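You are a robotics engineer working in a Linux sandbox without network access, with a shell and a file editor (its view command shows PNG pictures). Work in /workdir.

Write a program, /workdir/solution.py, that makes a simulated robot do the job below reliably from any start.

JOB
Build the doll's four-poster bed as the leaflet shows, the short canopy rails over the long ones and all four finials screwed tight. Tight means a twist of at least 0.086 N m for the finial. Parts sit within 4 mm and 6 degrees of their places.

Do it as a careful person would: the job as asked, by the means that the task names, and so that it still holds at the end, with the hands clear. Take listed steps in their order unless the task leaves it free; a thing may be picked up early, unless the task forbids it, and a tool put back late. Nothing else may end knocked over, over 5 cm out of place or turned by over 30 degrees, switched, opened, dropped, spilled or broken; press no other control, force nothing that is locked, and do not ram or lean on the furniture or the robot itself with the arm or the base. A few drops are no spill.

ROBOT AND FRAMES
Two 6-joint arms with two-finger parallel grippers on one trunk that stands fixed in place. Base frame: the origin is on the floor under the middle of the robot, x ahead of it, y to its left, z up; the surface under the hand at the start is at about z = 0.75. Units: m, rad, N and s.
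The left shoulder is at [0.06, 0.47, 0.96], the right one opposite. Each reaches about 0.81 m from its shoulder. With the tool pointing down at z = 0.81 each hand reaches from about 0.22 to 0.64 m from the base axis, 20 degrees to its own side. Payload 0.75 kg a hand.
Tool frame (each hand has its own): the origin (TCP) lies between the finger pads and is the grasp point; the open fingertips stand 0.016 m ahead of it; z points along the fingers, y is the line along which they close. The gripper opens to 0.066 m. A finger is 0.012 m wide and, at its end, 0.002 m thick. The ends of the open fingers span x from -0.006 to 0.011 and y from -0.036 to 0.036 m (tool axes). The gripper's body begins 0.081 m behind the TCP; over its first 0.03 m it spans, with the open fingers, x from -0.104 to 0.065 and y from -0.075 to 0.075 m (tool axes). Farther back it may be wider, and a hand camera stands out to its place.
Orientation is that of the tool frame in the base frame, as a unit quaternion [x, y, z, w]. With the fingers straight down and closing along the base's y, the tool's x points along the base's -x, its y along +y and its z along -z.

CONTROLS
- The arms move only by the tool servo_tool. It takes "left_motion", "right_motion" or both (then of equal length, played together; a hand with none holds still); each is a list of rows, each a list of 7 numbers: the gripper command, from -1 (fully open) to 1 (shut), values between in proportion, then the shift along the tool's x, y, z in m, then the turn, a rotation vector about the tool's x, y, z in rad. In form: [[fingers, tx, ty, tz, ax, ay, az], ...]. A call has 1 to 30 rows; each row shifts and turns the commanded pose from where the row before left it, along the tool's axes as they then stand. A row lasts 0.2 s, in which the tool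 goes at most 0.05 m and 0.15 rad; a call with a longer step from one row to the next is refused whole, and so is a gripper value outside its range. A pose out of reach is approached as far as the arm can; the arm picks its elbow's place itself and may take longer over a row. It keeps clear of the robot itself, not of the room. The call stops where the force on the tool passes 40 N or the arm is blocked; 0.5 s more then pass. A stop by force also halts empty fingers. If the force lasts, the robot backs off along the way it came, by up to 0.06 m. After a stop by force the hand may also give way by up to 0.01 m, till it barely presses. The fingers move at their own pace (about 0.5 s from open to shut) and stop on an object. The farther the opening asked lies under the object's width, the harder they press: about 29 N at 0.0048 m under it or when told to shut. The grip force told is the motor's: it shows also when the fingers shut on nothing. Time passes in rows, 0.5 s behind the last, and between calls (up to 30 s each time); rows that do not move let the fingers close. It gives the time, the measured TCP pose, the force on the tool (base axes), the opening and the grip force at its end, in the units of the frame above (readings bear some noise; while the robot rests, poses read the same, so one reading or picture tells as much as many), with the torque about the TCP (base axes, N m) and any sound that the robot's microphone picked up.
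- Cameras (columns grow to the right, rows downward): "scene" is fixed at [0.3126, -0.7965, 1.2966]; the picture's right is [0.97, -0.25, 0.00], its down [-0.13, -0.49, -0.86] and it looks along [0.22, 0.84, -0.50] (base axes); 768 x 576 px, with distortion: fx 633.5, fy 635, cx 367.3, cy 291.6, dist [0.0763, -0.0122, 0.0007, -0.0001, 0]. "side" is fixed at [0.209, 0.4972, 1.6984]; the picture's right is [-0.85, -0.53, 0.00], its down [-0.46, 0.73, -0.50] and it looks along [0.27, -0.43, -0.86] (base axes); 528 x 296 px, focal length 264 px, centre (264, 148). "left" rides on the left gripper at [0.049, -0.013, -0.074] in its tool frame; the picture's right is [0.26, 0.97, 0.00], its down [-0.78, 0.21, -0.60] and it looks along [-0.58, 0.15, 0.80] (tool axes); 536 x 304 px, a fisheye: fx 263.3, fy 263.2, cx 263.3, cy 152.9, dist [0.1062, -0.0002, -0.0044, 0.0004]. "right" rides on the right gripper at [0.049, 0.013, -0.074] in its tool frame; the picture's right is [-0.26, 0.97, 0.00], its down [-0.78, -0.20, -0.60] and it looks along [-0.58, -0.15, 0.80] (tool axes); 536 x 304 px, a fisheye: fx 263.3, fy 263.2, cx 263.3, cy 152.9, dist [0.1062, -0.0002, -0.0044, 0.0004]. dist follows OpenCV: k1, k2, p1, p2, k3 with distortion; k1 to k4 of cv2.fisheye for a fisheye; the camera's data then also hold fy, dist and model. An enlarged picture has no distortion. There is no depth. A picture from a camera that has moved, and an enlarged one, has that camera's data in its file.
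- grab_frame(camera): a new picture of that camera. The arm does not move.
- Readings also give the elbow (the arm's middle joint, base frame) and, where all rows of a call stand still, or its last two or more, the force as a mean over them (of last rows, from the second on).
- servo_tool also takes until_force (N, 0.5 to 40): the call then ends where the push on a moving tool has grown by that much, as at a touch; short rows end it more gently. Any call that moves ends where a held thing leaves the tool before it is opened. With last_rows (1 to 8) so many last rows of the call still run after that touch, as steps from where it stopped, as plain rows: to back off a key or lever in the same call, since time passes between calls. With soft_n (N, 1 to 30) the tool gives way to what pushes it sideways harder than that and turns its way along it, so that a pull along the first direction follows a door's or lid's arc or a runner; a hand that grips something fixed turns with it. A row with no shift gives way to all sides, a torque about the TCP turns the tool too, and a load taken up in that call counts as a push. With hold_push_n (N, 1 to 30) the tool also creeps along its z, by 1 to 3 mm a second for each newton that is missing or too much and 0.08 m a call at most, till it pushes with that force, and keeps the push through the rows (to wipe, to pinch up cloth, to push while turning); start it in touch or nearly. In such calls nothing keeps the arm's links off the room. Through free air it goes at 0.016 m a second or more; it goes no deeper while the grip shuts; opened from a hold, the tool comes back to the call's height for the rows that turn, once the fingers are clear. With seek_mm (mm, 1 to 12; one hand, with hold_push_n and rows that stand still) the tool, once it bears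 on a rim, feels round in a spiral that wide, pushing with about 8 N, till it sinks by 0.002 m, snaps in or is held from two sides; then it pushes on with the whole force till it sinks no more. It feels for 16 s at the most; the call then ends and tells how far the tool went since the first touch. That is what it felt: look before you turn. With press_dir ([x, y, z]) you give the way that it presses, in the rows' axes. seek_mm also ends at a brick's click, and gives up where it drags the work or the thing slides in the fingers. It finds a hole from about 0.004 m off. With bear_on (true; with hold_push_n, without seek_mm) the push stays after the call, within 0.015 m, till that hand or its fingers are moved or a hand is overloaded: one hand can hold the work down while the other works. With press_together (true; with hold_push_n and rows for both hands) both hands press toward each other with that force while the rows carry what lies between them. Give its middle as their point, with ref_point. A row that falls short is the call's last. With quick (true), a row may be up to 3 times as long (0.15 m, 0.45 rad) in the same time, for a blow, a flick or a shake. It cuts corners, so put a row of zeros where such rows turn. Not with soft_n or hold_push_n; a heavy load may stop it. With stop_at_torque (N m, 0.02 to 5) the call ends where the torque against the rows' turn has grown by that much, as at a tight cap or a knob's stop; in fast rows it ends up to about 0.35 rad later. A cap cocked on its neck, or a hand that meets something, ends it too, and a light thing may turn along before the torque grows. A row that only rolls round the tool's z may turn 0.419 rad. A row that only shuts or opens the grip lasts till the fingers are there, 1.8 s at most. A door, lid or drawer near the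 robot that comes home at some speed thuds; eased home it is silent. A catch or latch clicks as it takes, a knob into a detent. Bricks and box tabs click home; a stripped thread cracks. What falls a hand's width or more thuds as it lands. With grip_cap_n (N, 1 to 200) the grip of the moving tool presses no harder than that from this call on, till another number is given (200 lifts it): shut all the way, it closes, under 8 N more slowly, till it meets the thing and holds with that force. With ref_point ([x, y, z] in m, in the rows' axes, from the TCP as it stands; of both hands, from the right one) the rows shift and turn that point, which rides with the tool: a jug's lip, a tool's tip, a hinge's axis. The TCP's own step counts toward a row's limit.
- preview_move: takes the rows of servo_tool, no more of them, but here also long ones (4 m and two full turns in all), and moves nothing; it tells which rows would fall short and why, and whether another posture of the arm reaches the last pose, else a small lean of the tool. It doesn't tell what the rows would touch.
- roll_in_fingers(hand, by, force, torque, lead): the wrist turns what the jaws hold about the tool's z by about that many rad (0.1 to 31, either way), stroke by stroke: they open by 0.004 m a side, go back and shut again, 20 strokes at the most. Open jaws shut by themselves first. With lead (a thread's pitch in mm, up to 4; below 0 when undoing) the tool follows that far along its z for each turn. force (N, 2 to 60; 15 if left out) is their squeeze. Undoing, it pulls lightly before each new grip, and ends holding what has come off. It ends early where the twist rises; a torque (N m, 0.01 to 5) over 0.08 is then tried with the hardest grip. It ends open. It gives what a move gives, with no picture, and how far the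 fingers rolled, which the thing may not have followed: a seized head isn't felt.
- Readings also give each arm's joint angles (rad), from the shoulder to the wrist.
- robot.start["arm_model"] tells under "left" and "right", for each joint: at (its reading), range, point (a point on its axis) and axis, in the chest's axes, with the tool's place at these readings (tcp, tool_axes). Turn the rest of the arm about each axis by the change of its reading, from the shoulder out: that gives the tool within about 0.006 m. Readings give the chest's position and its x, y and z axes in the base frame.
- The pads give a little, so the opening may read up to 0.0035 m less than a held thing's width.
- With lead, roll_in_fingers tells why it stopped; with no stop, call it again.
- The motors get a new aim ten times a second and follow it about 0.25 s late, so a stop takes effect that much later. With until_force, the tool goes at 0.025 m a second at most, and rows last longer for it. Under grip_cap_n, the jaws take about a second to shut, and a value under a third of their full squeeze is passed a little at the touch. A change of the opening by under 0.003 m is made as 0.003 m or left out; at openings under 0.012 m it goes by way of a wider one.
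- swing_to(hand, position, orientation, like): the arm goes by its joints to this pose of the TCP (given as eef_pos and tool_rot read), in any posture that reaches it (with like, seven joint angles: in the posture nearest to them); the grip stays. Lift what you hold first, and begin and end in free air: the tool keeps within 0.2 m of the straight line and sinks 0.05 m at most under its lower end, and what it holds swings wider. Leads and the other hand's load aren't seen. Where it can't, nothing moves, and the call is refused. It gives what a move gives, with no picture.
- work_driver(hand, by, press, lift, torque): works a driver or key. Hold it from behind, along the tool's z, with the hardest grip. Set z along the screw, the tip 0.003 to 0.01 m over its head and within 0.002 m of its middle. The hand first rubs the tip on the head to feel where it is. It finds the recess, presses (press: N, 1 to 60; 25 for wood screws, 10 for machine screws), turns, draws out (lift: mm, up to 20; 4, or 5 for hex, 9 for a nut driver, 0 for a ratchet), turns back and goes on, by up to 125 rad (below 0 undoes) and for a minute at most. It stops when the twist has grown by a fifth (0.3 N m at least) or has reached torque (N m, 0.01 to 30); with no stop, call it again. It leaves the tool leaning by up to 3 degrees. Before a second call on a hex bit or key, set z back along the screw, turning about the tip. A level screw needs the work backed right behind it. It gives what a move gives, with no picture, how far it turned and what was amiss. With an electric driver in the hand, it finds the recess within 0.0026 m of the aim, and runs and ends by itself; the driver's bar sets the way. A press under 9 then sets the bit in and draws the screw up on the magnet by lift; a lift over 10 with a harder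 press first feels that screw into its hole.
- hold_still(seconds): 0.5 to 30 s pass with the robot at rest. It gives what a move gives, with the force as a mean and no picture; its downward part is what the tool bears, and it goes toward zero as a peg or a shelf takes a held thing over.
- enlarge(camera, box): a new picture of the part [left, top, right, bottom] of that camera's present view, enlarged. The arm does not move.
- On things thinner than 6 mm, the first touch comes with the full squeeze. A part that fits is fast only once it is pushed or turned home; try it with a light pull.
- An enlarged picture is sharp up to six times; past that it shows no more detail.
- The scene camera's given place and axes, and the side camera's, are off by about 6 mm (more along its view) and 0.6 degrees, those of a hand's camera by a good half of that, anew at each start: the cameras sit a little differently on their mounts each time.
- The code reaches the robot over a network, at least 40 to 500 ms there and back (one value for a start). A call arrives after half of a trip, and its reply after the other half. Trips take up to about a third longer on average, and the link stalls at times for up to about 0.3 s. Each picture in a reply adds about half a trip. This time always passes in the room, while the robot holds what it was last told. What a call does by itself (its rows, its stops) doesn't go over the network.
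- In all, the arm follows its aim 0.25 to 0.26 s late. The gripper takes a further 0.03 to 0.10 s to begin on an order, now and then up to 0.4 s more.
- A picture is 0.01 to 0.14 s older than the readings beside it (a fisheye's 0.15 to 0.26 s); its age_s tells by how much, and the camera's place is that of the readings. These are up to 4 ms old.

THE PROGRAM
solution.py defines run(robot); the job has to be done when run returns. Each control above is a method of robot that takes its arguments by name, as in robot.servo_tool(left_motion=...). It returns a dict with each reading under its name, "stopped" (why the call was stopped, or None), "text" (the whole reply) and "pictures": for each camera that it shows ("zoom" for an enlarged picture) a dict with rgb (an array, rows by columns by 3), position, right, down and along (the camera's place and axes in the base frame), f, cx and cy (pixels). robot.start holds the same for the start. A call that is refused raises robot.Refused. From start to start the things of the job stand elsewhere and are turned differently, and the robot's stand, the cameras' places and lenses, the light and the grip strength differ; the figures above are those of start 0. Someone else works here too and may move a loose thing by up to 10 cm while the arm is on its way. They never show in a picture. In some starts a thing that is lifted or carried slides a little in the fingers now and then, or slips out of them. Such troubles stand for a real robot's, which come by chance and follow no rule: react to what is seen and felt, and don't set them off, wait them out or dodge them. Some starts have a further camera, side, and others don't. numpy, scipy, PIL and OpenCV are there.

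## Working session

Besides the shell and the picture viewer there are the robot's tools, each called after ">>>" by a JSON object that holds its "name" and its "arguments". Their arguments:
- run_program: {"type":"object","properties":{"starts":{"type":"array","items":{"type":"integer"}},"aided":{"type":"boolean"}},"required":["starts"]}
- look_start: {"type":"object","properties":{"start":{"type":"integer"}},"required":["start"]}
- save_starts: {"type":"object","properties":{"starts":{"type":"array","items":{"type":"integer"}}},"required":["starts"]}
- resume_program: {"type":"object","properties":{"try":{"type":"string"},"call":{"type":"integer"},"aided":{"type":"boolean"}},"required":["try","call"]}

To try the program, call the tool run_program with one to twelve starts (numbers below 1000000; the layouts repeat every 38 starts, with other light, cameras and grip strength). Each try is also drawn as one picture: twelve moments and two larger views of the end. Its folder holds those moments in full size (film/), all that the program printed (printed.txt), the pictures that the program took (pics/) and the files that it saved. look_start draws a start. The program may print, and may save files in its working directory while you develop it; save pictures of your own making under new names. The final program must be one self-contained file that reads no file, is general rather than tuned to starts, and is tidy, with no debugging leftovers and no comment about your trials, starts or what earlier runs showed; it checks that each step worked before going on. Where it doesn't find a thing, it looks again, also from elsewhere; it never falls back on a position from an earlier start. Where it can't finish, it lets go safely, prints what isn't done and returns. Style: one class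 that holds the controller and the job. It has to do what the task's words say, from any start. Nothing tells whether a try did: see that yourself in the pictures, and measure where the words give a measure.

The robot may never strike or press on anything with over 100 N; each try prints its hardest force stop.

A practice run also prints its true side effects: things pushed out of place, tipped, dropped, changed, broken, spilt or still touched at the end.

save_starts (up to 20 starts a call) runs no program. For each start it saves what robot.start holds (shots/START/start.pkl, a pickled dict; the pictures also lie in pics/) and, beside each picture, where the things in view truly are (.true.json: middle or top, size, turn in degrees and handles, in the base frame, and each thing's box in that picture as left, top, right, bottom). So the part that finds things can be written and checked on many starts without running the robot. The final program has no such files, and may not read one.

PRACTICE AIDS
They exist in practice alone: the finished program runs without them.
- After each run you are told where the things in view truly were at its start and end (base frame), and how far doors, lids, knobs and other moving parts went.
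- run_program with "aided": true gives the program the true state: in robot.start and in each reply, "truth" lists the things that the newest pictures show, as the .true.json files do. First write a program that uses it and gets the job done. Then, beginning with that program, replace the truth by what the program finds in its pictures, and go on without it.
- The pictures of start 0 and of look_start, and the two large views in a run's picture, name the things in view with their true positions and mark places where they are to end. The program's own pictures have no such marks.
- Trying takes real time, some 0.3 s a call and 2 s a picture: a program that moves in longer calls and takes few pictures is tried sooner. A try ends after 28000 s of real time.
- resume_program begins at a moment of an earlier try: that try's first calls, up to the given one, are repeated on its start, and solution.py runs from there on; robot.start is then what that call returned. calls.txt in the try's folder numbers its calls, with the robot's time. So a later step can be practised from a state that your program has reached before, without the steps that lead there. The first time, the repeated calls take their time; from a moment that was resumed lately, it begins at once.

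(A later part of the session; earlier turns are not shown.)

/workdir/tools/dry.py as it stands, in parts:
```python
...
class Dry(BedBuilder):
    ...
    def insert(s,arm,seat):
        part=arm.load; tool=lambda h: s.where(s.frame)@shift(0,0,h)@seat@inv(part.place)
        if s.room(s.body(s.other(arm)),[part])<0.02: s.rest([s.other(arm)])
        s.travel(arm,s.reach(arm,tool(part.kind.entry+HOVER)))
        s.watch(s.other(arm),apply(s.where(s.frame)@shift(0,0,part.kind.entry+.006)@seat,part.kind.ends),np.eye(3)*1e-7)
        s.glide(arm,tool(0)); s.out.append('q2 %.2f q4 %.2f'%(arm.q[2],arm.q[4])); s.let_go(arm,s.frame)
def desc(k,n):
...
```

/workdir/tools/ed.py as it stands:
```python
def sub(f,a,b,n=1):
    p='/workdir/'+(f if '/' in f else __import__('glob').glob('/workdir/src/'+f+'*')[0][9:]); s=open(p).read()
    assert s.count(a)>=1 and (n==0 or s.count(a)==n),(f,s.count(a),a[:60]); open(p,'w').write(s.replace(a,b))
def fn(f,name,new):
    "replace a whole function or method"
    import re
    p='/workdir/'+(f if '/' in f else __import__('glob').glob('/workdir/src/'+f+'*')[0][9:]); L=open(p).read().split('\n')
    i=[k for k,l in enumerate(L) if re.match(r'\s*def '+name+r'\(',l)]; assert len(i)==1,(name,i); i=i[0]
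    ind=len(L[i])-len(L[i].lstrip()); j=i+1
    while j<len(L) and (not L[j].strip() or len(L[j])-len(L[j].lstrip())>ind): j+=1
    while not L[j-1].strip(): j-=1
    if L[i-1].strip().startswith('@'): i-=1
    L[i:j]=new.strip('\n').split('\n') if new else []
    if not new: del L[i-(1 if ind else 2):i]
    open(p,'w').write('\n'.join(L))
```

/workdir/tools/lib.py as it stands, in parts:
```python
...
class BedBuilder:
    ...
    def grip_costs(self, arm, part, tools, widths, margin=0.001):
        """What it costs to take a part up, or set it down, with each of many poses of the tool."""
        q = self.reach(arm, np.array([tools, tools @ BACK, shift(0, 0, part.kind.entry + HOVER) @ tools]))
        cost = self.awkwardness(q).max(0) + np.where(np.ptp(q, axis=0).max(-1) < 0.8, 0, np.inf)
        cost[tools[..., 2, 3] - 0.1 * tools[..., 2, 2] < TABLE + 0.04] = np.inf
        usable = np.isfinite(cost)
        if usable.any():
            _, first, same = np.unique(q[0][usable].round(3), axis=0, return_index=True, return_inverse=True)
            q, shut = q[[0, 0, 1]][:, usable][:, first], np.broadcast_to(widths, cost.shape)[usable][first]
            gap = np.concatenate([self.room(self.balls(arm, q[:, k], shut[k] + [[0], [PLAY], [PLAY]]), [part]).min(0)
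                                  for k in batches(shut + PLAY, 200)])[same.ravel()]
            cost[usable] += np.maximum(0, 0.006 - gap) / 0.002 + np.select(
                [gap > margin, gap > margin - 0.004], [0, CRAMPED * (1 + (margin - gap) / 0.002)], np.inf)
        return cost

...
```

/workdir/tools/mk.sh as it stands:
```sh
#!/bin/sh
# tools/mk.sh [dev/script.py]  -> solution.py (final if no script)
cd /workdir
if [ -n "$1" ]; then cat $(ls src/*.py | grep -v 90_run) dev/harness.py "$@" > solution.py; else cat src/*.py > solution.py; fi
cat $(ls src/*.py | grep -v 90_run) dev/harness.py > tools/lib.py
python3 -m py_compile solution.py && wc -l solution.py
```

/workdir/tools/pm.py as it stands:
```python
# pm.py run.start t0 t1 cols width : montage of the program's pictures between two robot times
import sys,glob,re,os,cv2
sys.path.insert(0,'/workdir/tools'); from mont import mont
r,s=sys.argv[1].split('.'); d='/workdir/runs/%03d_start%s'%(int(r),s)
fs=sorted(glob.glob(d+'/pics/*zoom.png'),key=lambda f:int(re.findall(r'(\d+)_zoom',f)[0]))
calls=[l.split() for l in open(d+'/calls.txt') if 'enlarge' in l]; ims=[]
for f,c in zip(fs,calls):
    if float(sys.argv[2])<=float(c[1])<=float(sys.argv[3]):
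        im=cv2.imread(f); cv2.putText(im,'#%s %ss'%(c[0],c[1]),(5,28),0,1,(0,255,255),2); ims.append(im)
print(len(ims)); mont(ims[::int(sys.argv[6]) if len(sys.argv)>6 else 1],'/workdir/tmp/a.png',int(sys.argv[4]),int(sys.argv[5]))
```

```bash
cd /workdir && export OPENBLAS_NUM_THREADS=1; sed -i "s/s.out.append('q2 %.2f q4 %.2f'%(arm.q\[2\],arm.q\[4\]))/s.out.append('q2 %.2f q4 %.2f gap %.1f'%(arm.q[2],arm.q[4],1e3*s.room(s.body(arm),[part])))/" tools/dry.py; (python tools/dry.py -v 10 3 17 > tmp/da.txt & python tools/dry.py -v 28 14 21 > tmp/db.txt; wait); cat tmp/da.txt tmp/db.txt | awk '{g=$(NF-1); if (g+0<7 || /calls/) print}' | cut -c1-150
```

```text
  10 1 slat pick l(34,0,10 t40 w26) q2 0.71 q4 1.11 gap 6.7 3.1s
  10 7 post pick r(0,0,72 t50 w19) q2 0.77 q4 1.01 gap 6.0 4.0s
  10 10 long rail pick l(-115,0,13 t50 w18) q2 0.75 q4 1.13 gap 4.6 1.9s
  10 14 finial pick r(0,0,20 t0 w21) down [ 34. -11.] up1 pick l(1,6,18 t35 w21) q2 0.94 q4 0.95 gap 6.6 22.4s
  10 15 finial pick r(-8,0,16 t50 w21) q2 1.13 q4 0.54 gap 6.4 5.7s
  10 16 finial pick r(5,3,18 t35 w21) q2 0.84 q4 1.05 gap 6.4 5.3s
  10 17 finial pick r(-9,5,13 t90 w26) down [ 44. -39.] up-0 pick r(-6,4,17 t45 w21) q2 1.85 q4 0.54 gap 6.6 10.7s
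10 [534. -35.] calls 199 rows 2118 overs 5 downs 2 cpu 90 r43/t0 l14/t50 l43/t0 r13/t50
  3 7 post pick r(0,0,72 t50 w19) q2 0.88 q4 1.06 gap 6.0 4.1s
  3 10 long rail pick r(115,0,13 t50 w18) q2 0.81 q4 1.37 gap 4.6 5.2s
  3 14 finial pick r(-9,0,14 t65 w21) q2 0.71 q4 0.49 gap 6.5 5.5s
  3 15 finial pick r(-9,0,13 t70 w21) q2 0.95 q4 1.18 gap 6.6 5.7s
  3 16 finial pick r(-9,0,13 t70 w21) q2 0.85 q4 1.50 gap 6.8 3.4s
  3 17 finial pick r(-10,0,9 t90 w21) q2 1.84 q4 1.57 gap 4.7 4.4s
3 [514. -69.] calls 182 rows 2100 overs 5 downs 0 cpu 68 l12/t50 r43/t0 l21/t25 r17/t45
  17 1 slat pick l(34,0,10 t40 w26) q2 0.90 q4 0.91 gap 6.7 1.9s
  17 14 finial pick r(-10,0,9 t90 w21) down [ 39. -14.] up-0 pick l(-8,0,16 t50 w21) q2 1.10 q4 0.55 gap 6.4 20.7s
  17 15 finial pick r(-9,0,14 t65 w21) q2 0.78 q4 0.61 gap 6.5 5.2s
  17 16 finial pick r(0,7,17 t45 w21) q2 0.86 q4 0.84 gap 6.6 4.8s
  17 17 finial pick r(-10,3,13 t90 w26) down [ 50. -32.] up-0 pick r(-7,2,17 t45 w21) q2 1.65 q4 0.60 gap 6.7 8.2s
17 [574.  -3.] calls 202 rows 2234 overs 6 downs 2 cpu 86 l22/t25 l12/t55 r12/t55 r22/t25
  28 14 finial pick r(-10,0,12 t78 w21) q2 0.64 q4 0.45 gap 5.9 5.5s
  28 15 finial pick r(-9,0,14 t65 w21) q2 0.83 q4 1.14 gap 6.5 4.2s
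  28 16 finial pick r(6,1,18 t35 w21) q2 1.03 q4 0.92 gap 6.5 2.7s
  28 17 finial pick r(-9,0,13 t70 w21) q2 1.16 q4 1.81 gap 6.6 4.4s
28 [ 570. -102.] calls 218 rows 2023 overs 6 downs 0 cpu 61 l6/t60 r15/t45 l17/t45 r43/t0
  14 7 post pick r(0,0,158 t20 w18) over l(0,0,72 t65 w19) q2 2.25 q4 0.87 gap 5.4 7.0s
  14 10 long rail pick l(-115,0,13 t50 w18) q2 0.86 q4 1.36 gap 4.6 2.4s
  14 14 finial pick r(0,0,20 t0 w21) down [35. -3.] up1 pick l(4,2,19 t25 w21) q2 1.02 q4 1.13 gap 6.4 22.0s
  14 15 finial pick r(0,0,20 t0 w21) down [34. -3.] up1 pick l(0,0,20 t0 w21) q2 1.31 q4 1.49 gap 6.5 19.2s
  14 16 finial pick r(-8,0,15 t55 w21) q2 0.98 q4 0.67 gap 6.3 4.1s
  14 17 finial pick r(-10,0,12 t78 w21) q2 1.96 q4 0.57 gap 5.9 6.7s
14 [524.  95.] calls 190 rows 2130 overs 4 downs 2 cpu 101 l43/t0 r11/t55 r20/t45 l18/t45
  21 14 finial pick r(-8,0,16 t50 w21) down [41. -3.] up-0 pick l(-8,0,16 t50 w21) q2 1.21 q4 0.51 gap 6.5 24.2s
  21 15 finial pick r(-9,0,15 t60 w21) q2 0.79 q4 0.61 gap 6.7 3.7s
  21 16 finial pick r(-9,0,15 t60 w21) q2 1.25 q4 0.66 gap 6.4 2.8s
  21 17 finial pick r(-8,0,15 t55 w21) q2 1.85 q4 0.57 gap 6.7 4.0s
21 [547.   0.] calls 196 rows 2132 overs 6 downs 1 cpu 81 l13/t50 r13/t50 l43/t0 r42/t0
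```

```bash
cd /workdir && export OPENBLAS_NUM_THREADS=1; python - <<'EOF'
import sys; sys.path.insert(0,'tools')
from ed import *
sub('70','np.maximum(0, 0.006 - gap) / 0.002 + np.select(','np.maximum(0, margin + 0.006 - gap) / 0.002 + np.select(')
EOF
tools/mk.sh; cat tmp/da.txt tmp/db.txt > tmp/d_old.txt; (python tools/dry.py -v 10 3 17 > tmp/da.txt & python tools/dry.py -v 28 14 21 > tmp/db.txt; wait); diff <(grep -v finial tmp/d_old.txt | sed 's/ [0-9.]*s$//') <(cat tmp/da.txt tmp/db.txt | grep -v finial | sed 's/ [0-9.]*s$//') | grep '^[<>]' | cut -c1-150; grep -h "FAIL\|!" tmp/da.txt tmp/db.txt
```

```text
2170 solution.py
<   10 0 slat pick l(4,0,10 t40 w26) q2 1.09 q4 0.91 gap 14.4
<   10 1 slat pick l(34,0,10 t40 w26) q2 0.71 q4 1.11 gap 6.7
<   10 2 slat pick l(-8,0,15 t40 w26) over r(33,0,11 t30 w26) q2 1.26 q4 0.73 gap 18.4
>   10 0 slat pick l(4,0,17 t20 w26) q2 0.78 q4 1.17 gap 18.9
>   10 1 slat pick l(38,0,15 t40 w26) q2 0.73 q4 1.11 gap 9.0
>   10 2 slat pick l(-6,0,16 t30 w26) over r(34,0,10 t40 w26) q2 1.40 q4 0.60 gap 11.2
<   10 4 headboard pick r(0,-22,84 t15 w8) over l(0,22,84 t60 w8) q2 1.53 q4 0.93 gap 30.0
>   10 4 headboard pick r(0,-44,75 t15 w8) over l(0,0,87 t60 w8) q2 1.47 q4 0.91 gap 30.0
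<   10 6 post pick r(0,0,72 t50 w19) over l(0,0,158 t35 w18) q2 0.91 q4 0.98 gap 30.0
<   10 7 post pick r(0,0,72 t50 w19) q2 0.77 q4 1.01 gap 6.0
>   10 6 post pick r(0,0,72 t80 w19) over l(0,0,128 t35 w15) q2 1.08 q4 0.75 gap 30.0
>   10 7 post pick r(0,0,128 t35 w15) q2 0.84 q4 0.86 gap 28.9
<   10 10 long rail pick l(-115,0,13 t50 w18) q2 0.75 q4 1.13 gap 4.6
>   10 10 long rail pick l(-35,0,18 t0 w18) over r(35,-10,4 t90 w8) q2 1.27 q4 0.85 gap 30.0
<   10 13 short rail pick l(-32,0,16 t30 w18) over r(28,0,10 t30 w18) q2 1.38 q4 0.92 gap 18.7
< 10 [534. -35.] calls 199 rows 2118 overs 5 downs 2 cpu 90 r43/t0 l14/t50 l43/t0 r13/t50
<   3 0 slat pick l(4,0,10 t40 w26) q2 1.02 q4 0.90 gap 14.4
<   3 1 slat pick l(-8,0,15 t40 w26) over r(33,0,11 t30 w26) q2 1.18 q4 0.85 gap 18.4
<   3 2 slat pick l(6,0,16 t30 w26) over r(-34,0,10 t40 w26) q2 1.56 q4 0.63 gap 11.2
<   3 3 slat pick l(36,0,16 t30 w26) over r(-33,0,11 t30 w26) q2 1.66 q4 0.58 gap 17.0
>   10 13 short rail pick l(-9,0,14 t40 w18) over r(28,0,10 t30 w18) q2 1.38 q4 0.92 gap 18.7
> 10 [534. -35.] calls 211 rows 2089 overs 6 downs 2 cpu 97 r43/t0 r13/t50 l14/t50 l45/t0
>   3 0 slat pick l(-34,0,17 t20 w26) q2 0.82 q4 1.15 gap 19.2
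>   3 1 slat pick l(8,0,15 t40 w26) over r(-34,0,10 t40 w26) q2 1.30 q4 0.76 gap 11.2
>   3 2 slat pick l(-8,0,15 t40 w26) over r(33,0,11 t30 w26) q2 1.45 q4 0.70 gap 18.4
>   3 3 slat pick l(-8,0,15 t40 w26) over r(33,0,11 t30 w26) q2 1.66 q4 0.58 gap 17.0
<   3 7 post pick r(0,0,72 t50 w19) q2 0.88 q4 1.06 gap 6.0
>   3 7 post pick r(0,0,128 t35 w15) q2 1.04 q4 0.78 gap 28.9
<   3 11 long rail pick r(35,0,11 t0 w18) q2 0.94 q4 1.57 gap 30.0
>   3 11 long rail pick r(2,0,17 t10 w18) q2 0.94 q4 1.46 gap 30.0
< 3 [514. -69.] calls 182 rows 2100 overs 5 downs 0 cpu 68 l12/t50 r43/t0 l21/t25 r17/t45
<   17 0 slat pick l(4,0,10 t40 w26) q2 1.12 q4 0.76 gap 14.4
<   17 1 slat pick l(34,0,10 t40 w26) q2 0.90 q4 0.91 gap 6.7
<   17 2 slat pick l(-6,0,16 t30 w26) over r(34,0,10 t40 w26) q2 0.99 q4 0.82 gap 11.2
> 3 [514. -69.] calls 180 rows 1908 overs 5 downs 0 cpu 75 l12/t50 r43/t0 l21/t25 r17/t45
>   17 0 slat pick l(-34,0,17 t20 w26) q2 0.90 q4 1.06 gap 19.2
>   17 1 slat pick l(-34,0,10 t40 w26) q2 0.87 q4 0.92 gap 11.2
>   17 2 slat pick l(6,0,16 t30 w26) over r(-34,0,10 t40 w26) q2 0.99 q4 0.82 gap 11.2
<   17 6 post pick r(0,0,72 t50 w19) over l(0,0,158 t50 w18) q2 1.11 q4 0.49 gap 30.0
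<   17 7 post pick r(0,0,100 t80 w17) q2 1.06 q4 0.47 gap 9.0
>   17 6 post pick r(0,0,72 t65 w19) over l(0,0,128 t50 w15) q2 0.96 q4 0.77 gap 23.3
>   17 7 post pick r(0,0,158 t80 w18) q2 0.84 q4 0.68 gap 30.0
<   17 10 long rail pick l(-40,0,17 t20 w18) over r(3,-10,4 t90 w8) q2 0.90 q4 0.61 gap 30.0
<   17 11 long rail pick r(9,0,14 t40 w18) q2 0.85 q4 1.17 gap 24.9
>   17 10 long rail pick r(5,0,17 t20 w18) over l(-38,-10,4 t90 w8) q2 1.06 q4 0.69 gap 13.8
>   17 11 long rail pick l(-44,0,14 t40 w18) q2 1.07 q4 1.06 gap 23.7
< 17 [574.  -3.] calls 202 rows 2234 overs 6 downs 2 cpu 86 l22/t25 l12/t55 r12/t55 r22/t25
<   28 0 slat pick l(-40,0,13 t50 w26) q2 0.79 q4 0.90 gap 7.3
<   28 1 slat pick l(8,0,15 t40 w26) over r(-33,0,11 t30 w26) q2 1.05 q4 0.88 gap 18.4
<   28 2 slat pick l(8,0,15 t40 w26) over r(-33,0,11 t30 w26) q2 1.33 q4 0.72 gap 18.4
<   28 3 slat pick l(8,0,15 t40 w26) over r(-33,0,11 t30 w26) q2 1.55 q4 0.59 gap 17.0
<   28 4 headboard pick r(0,-44,75 t15 w8) over l(0,0,87 t45 w8) q2 0.82 q4 0.92 gap 30.0
> 17 [574.  -3.] calls 204 rows 2238 overs 6 downs 2 cpu 90 l12/t55 l22/t25 r12/t55 r22/t25
>   28 0 slat pick l(-6,0,16 t30 w26) over r(34,0,10 t40 w26) q2 0.82 q4 0.93 gap 11.2
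>   28 1 slat pick l(6,0,16 t30 w26) over r(-34,0,10 t40 w26) q2 1.20 q4 0.75 gap 11.2
>   28 2 slat pick l(-8,0,15 t40 w26) over r(33,0,11 t30 w26) q2 1.33 q4 0.72 gap 18.4
>   28 3 slat pick l(-8,0,15 t40 w26) over r(33,0,11 t30 w26) q2 1.55 q4 0.59 gap 17.0
>   28 4 headboard pick r(0,-22,84 t15 w8) over l(0,22,84 t60 w8) q2 1.16 q4 0.81 gap 30.0
<   28 7 post pick r(0,0,100 t35 w17) q2 0.82 q4 0.93 gap 7.9
<   28 8 post pick r(0,0,72 t35 w19) q2 0.96 q4 1.00 gap 15.3
>   28 7 post pick r(0,0,128 t35 w15) q2 0.86 q4 0.89 gap 28.8
>   28 8 post pick r(0,0,72 t35 w19) q2 1.18 q4 0.69 gap 17.9
<   28 10 long rail pick l(-9,0,14 t40 w18) over r(35,-10,4 t90 w8) q2 1.35 q4 0.91 gap 30.0
>   28 10 long rail pick l(-40,0,17 t20 w18) over r(32,10,4 t90 w8) q2 1.27 q4 0.71 gap 30.0
<   28 12 short rail pick l(-29,0,9 t40 w18) q2 0.74 q4 1.16 gap 8.2
<   28 13 short rail pick l(-72,-2,14 t14 w19) over r(4,0,9 t40 w18) q2 1.56 q4 0.72 gap 18.4
< 28 [ 570. -102.] calls 218 rows 2023 overs 6 downs 0 cpu 61 l6/t60 r15/t45 l17/t45 r43/t0
<   14 0 slat pick l(0,0,12 t0 w26) q2 1.05 q4 1.23 gap 17.8
<   14 1 slat pick l(-30,0,12 t0 w26) q2 0.98 q4 1.27 gap 22.8
<   14 2 slat pick l(4,0,10 t40 w26) q2 1.27 q4 0.74 gap 17.7
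<   14 3 slat pick l(-4,0,10 t40 w26) q2 0.92 q4 0.90 gap 14.4
<   14 4 headboard pick r(0,-22,84 t60 w8) over l(0,22,84 t15 w8) q2 1.54 q4 0.91 gap 30.0
>   28 12 short rail pick l(-34,0,14 t40 w18) q2 0.76 q4 1.16 gap 10.5
>   28 13 short rail pick l(-72,-2,14 t14 w19) over r(29,0,9 t40 w18) q2 1.63 q4 0.72 gap 11.9
> 28 [ 570. -102.] calls 199 rows 2142 overs 7 downs 0 cpu 68 l6/t60 r15/t45 l17/t45 r43/t0
>   14 0 slat pick l(0,0,18 t0 w26) q2 1.05 q4 1.24 gap 19.8
>   14 1 slat pick l(-2,0,17 t10 w26) q2 1.02 q4 1.12 gap 24.7
>   14 2 slat pick l(-32,0,17 t10 w26) q2 0.88 q4 1.20 gap 24.7
>   14 3 slat pick l(8,0,15 t40 w26) q2 0.93 q4 0.90 gap 16.4
>   14 4 headboard pick r(0,-44,75 t60 w8) over l(0,0,87 t15 w8) q2 1.47 q4 0.94 gap 30.0
<   14 6 post pick r(0,0,72 t80 w19) over l(0,0,128 t20 w15) q2 1.06 q4 1.06 gap 30.0
<   14 7 post pick r(0,0,158 t20 w18) over l(0,0,72 t65 w19) q2 2.25 q4 0.87 gap 5.4
<   14 8 post pick r(0,0,72 t50 w19) q2 0.91 q4 0.68 gap 16.9
>   14 6 post pick r(0,0,72 t65 w19) over l(0,0,158 t20 w18) q2 0.95 q4 1.20 gap 30.0
>   14 7 post pick r(0,0,72 t65 w19) over l(0,0,128 t0 w15) q2 1.49 q4 1.25 gap 30.0
>   14 8 post pick r(0,0,100 t50 w17) q2 0.89 q4 0.72 gap 20.0
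<   14 11 long rail pick l(-35,0,11 t0 w18) q2 1.02 q4 1.54 gap 30.0
<   14 12 short rail pick l(-25,0,11 t0 w18) q2 1.08 q4 1.53 gap 30.0
<   14 13 short rail pick l(-27,0,17 t10 w18) over r(30,0,8 t50 w18) q2 1.18 q4 0.99 gap 7.2
< 14 [524.  95.] calls 190 rows 2130 overs 4 downs 2 cpu 101 l43/t0 r11/t55 r20/t45 l18/t45
<   21 0 slat pick l(-31,0,12 t10 w26) q2 0.85 q4 1.20 gap 17.7
<   21 1 slat pick l(4,0,10 t40 w26) q2 0.96 q4 0.84 gap 17.7
>   14 11 long rail pick l(-2,0,17 t10 w18) q2 1.02 q4 1.43 gap 30.0
>   14 12 short rail pick l(-2,0,17 t10 w18) q2 1.14 q4 1.36 gap 30.0
>   14 13 short rail pick l(-30,0,17 t20 w18) over r(29,0,9 t40 w18) q2 1.01 q4 1.10 gap 11.9
> 14 [524.  95.] calls 198 rows 2026 overs 4 downs 2 cpu 107 l18/t45 r11/t55 r20/t45 l43/t0
>   21 0 slat pick l(-32,0,17 t10 w26) q2 0.85 q4 1.21 gap 19.6
>   21 1 slat pick l(8,0,15 t40 w26) q2 0.98 q4 0.84 gap 20.0
<   21 3 slat pick l(-8,0,15 t40 w26) over r(33,0,11 t30 w26) q2 1.25 q4 0.80 gap 17.0
>   21 3 slat pick l(36,0,16 t30 w26) over r(-4,0,10 t40 w26) q2 1.27 q4 0.71 gap 14.4
<   21 6 post pick r(0,0,72 t65 w19) over l(0,0,158 t35 w18) q2 0.87 q4 0.91 gap 30.0
>   21 6 post pick r(0,0,72 t80 w19) over l(0,0,128 t35 w15) q2 0.90 q4 0.87 gap 30.0
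<   21 8 post pick r(0,0,72 t35 w19) q2 0.91 q4 0.88 gap 22.7
>   21 8 post pick r(0,0,72 t35 w19) q2 1.06 q4 0.67 gap 20.0
<   21 10 long rail pick r(40,0,17 t20 w18) over l(-3,-10,4 t90 w8) q2 1.03 q4 0.70 gap 30.0
>   21 10 long rail pick l(-40,0,17 t20 w18) over r(3,-10,4 t90 w8) q2 1.02 q4 0.72 gap 30.0
< 21 [547.   0.] calls 196 rows 2132 overs 6 downs 1 cpu 81 l13/t50 r13/t50 l43/t0 r42/t0
> 21 [547.   0.] calls 193 rows 2186 overs 6 downs 1 cpu 90 l13/t50 r13/t50 l43/t0 r42/t0
```

```bash
cd /workdir && cat runs/042_start205/printed.txt | cut -c1-100; python tools/pm.py 42.205 1000 1700 10 160 3
```

```text
Setback while trying to fit a long rail: the right arm fell short: stopped in row 6 (right hand): th
Setback while trying to fit a long rail: no grip brings the long rail to its place
Setback while trying to fit a long rail: no grip brings the long rail to its place
Setback while trying to fit a short rail: the left arm fell short: stopped in row 6 (left hand): the
181
```

View /workdir/tmp/a.png

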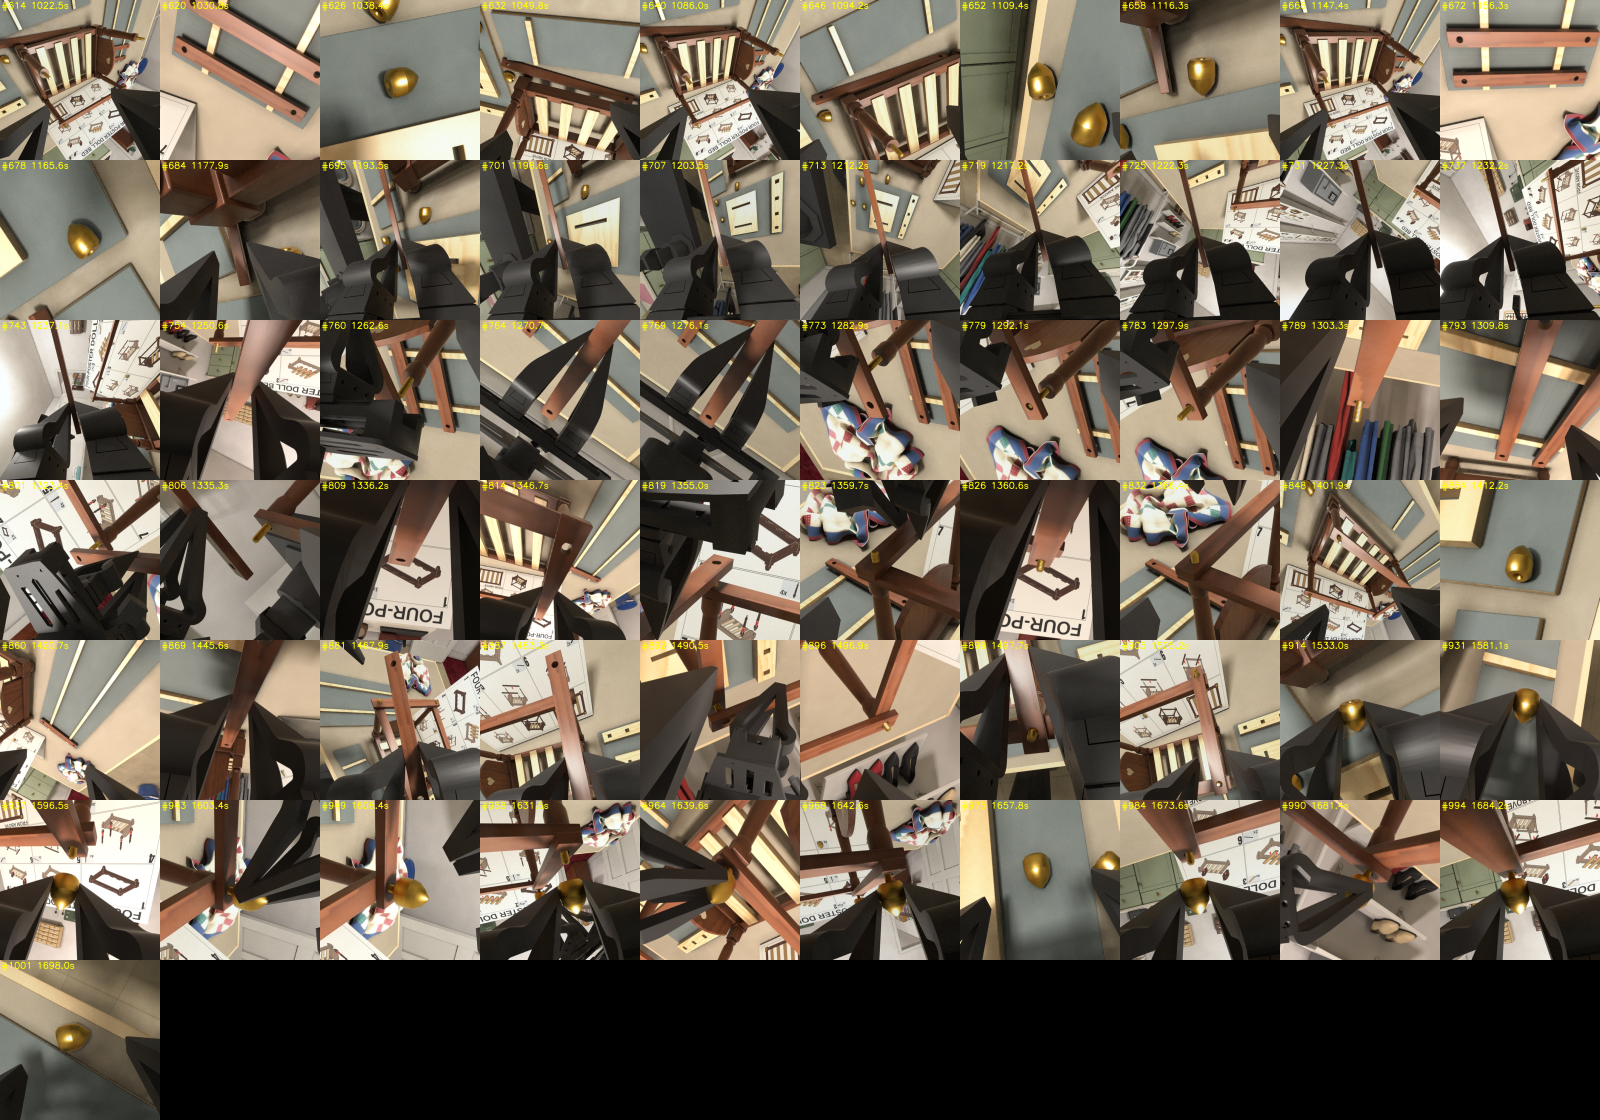

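```bash
cd /workdir && export OPENBLAS_NUM_THREADS=1; python - <<'EOF'
import sys; sys.path.insert(0,'tools')
from ed import *
sub('70','np.maximum(0, margin + 0.006 - gap) / 0.002 + np.select(','np.maximum(0, max(0.006, 4 * margin) - gap) / 0.002 + np.select(')
EOF
tools/mk.sh; (python tools/dry.py -v 10 3 17 > tmp/da.txt & python tools/dry.py -v 28 14 21 > tmp/db.txt; wait); diff <(grep -v finial tmp/d_old.txt | sed 's/ [0-9.]*s$//') <(cat tmp/da.txt tmp/db.txt | grep -v finial | sed 's/ [0-9.]*s$//') | grep '^[>]' | cut -c1-150; grep -h "FAIL\|!" tmp/da.txt tmp/db.txt
```

```text
2170 solution.py
>   10 1 slat pick l(38,0,15 t40 w26) q2 0.73 q4 1.11 gap 9.0
>   10 2 slat pick l(34,0,17 t20 w26) over r(-34,0,11 t30 w26) q2 1.29 q4 0.72 gap 13.1
>   10 3 slat pick l(-8,0,15 t40 w26) over r(34,0,10 t40 w26) q2 1.60 q4 0.48 gap 11.2
>   10 6 post pick r(0,0,72 t80 w19) over l(0,0,128 t35 w15) q2 1.02 q4 0.84 gap 30.0
>   10 7 post pick r(0,0,128 t35 w15) q2 0.84 q4 0.86 gap 28.9
>   10 8 post pick r(0,0,72 t35 w19) q2 1.01 q4 0.78 gap 17.9
>   10 13 short rail pick l(-30,0,17 t20 w18) over r(29,0,9 t40 w18) q2 1.56 q4 0.71 gap 11.9
> 10 [534. -35.] calls 198 rows 2109 overs 5 downs 2 cpu 95 r43/t0 l14/t50 l43/t0 r13/t50
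>   3 7 post pick r(0,0,128 t35 w15) q2 1.04 q4 0.78 gap 28.9
>   3 13 short rail pick l(-9,0,14 t40 w18) over r(29,0,9 t40 w18) q2 1.74 q4 0.72 gap 11.9
> 3 [514. -69.] calls 182 rows 2030 overs 5 downs 0 cpu 80 l12/t50 r43/t0 l21/t25 r17/t45
>   17 1 slat pick l(-34,0,10 t40 w26) q2 0.87 q4 0.92 gap 11.2
>   17 3 slat pick l(6,0,16 t30 w26) over r(-34,0,10 t40 w26) q2 1.29 q4 0.66 gap 11.2
>   17 4 headboard pick r(0,-22,84 t15 w8) over l(0,22,84 t60 w8) q2 1.58 q4 0.72 gap 30.0
>   17 6 post pick r(0,0,72 t50 w19) over l(0,0,158 t50 w18) q2 0.90 q4 0.83 gap 30.0
>   17 7 post pick r(0,0,158 t80 w18) q2 0.84 q4 0.68 gap 30.0
>   17 11 long rail pick l(-39,0,9 t40 w18) q2 1.07 q4 1.05 gap 25.3
> 17 [574.  -3.] calls 206 rows 2232 overs 6 downs 2 cpu 88 l12/t55 l22/t25 r12/t55 r22/t25
>   28 0 slat pick l(-6,0,16 t30 w26) over r(34,0,10 t40 w26) q2 0.82 q4 0.93 gap 11.2
>   28 1 slat pick l(6,0,16 t30 w26) over r(-34,0,10 t40 w26) q2 1.20 q4 0.75 gap 11.2
>   28 2 slat pick l(-8,0,15 t40 w26) over r(33,0,11 t30 w26) q2 1.33 q4 0.72 gap 18.4
>   28 3 slat pick l(-8,0,15 t40 w26) over r(33,0,11 t30 w26) q2 1.55 q4 0.59 gap 17.0
>   28 4 headboard pick r(0,-22,84 t15 w8) over l(0,22,84 t60 w8) q2 1.16 q4 0.81 gap 30.0
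>   28 7 post pick r(0,0,128 t35 w15) q2 0.86 q4 0.89 gap 28.8
>   28 8 post pick r(0,0,72 t35 w19) q2 1.18 q4 0.69 gap 17.9
>   28 10 long rail pick l(-40,0,17 t20 w18) over r(32,10,4 t90 w8) q2 1.27 q4 0.71 gap 30.0
> 28 [ 570. -102.] calls 215 rows 2258 overs 7 downs 0 cpu 72 l6/t60 r15/t45 l17/t45 r43/t0
>   14 7 post pick r(0,0,72 t65 w19) over l(0,0,128 t0 w15) q2 1.49 q4 1.26 gap 29.7
>   14 13 short rail pick l(-30,0,17 t20 w18) over r(29,0,9 t40 w18) q2 1.04 q4 1.09 gap 8.2
> 14 [524.  95.] calls 189 rows 2141 overs 4 downs 2 cpu 113 l43/t0 r11/t55 r20/t45 l18/t45
> 21 [547.   0.] calls 196 rows 2132 overs 6 downs 1 cpu 84 l13/t50 r13/t50 l43/t0 r42/t0
```

```bash
cd /workdir && rm -rf runs/04[23]_start*/pics runs/043_start*/st runs/043_start*/ov && tools/mk.sh && awk 'length>120' solution.py; cp -r src tmp/src_v13 && cp solution.py keep/final_v13.py; du -sh runs
```

```text
2170 solution.py
856M	runs
```

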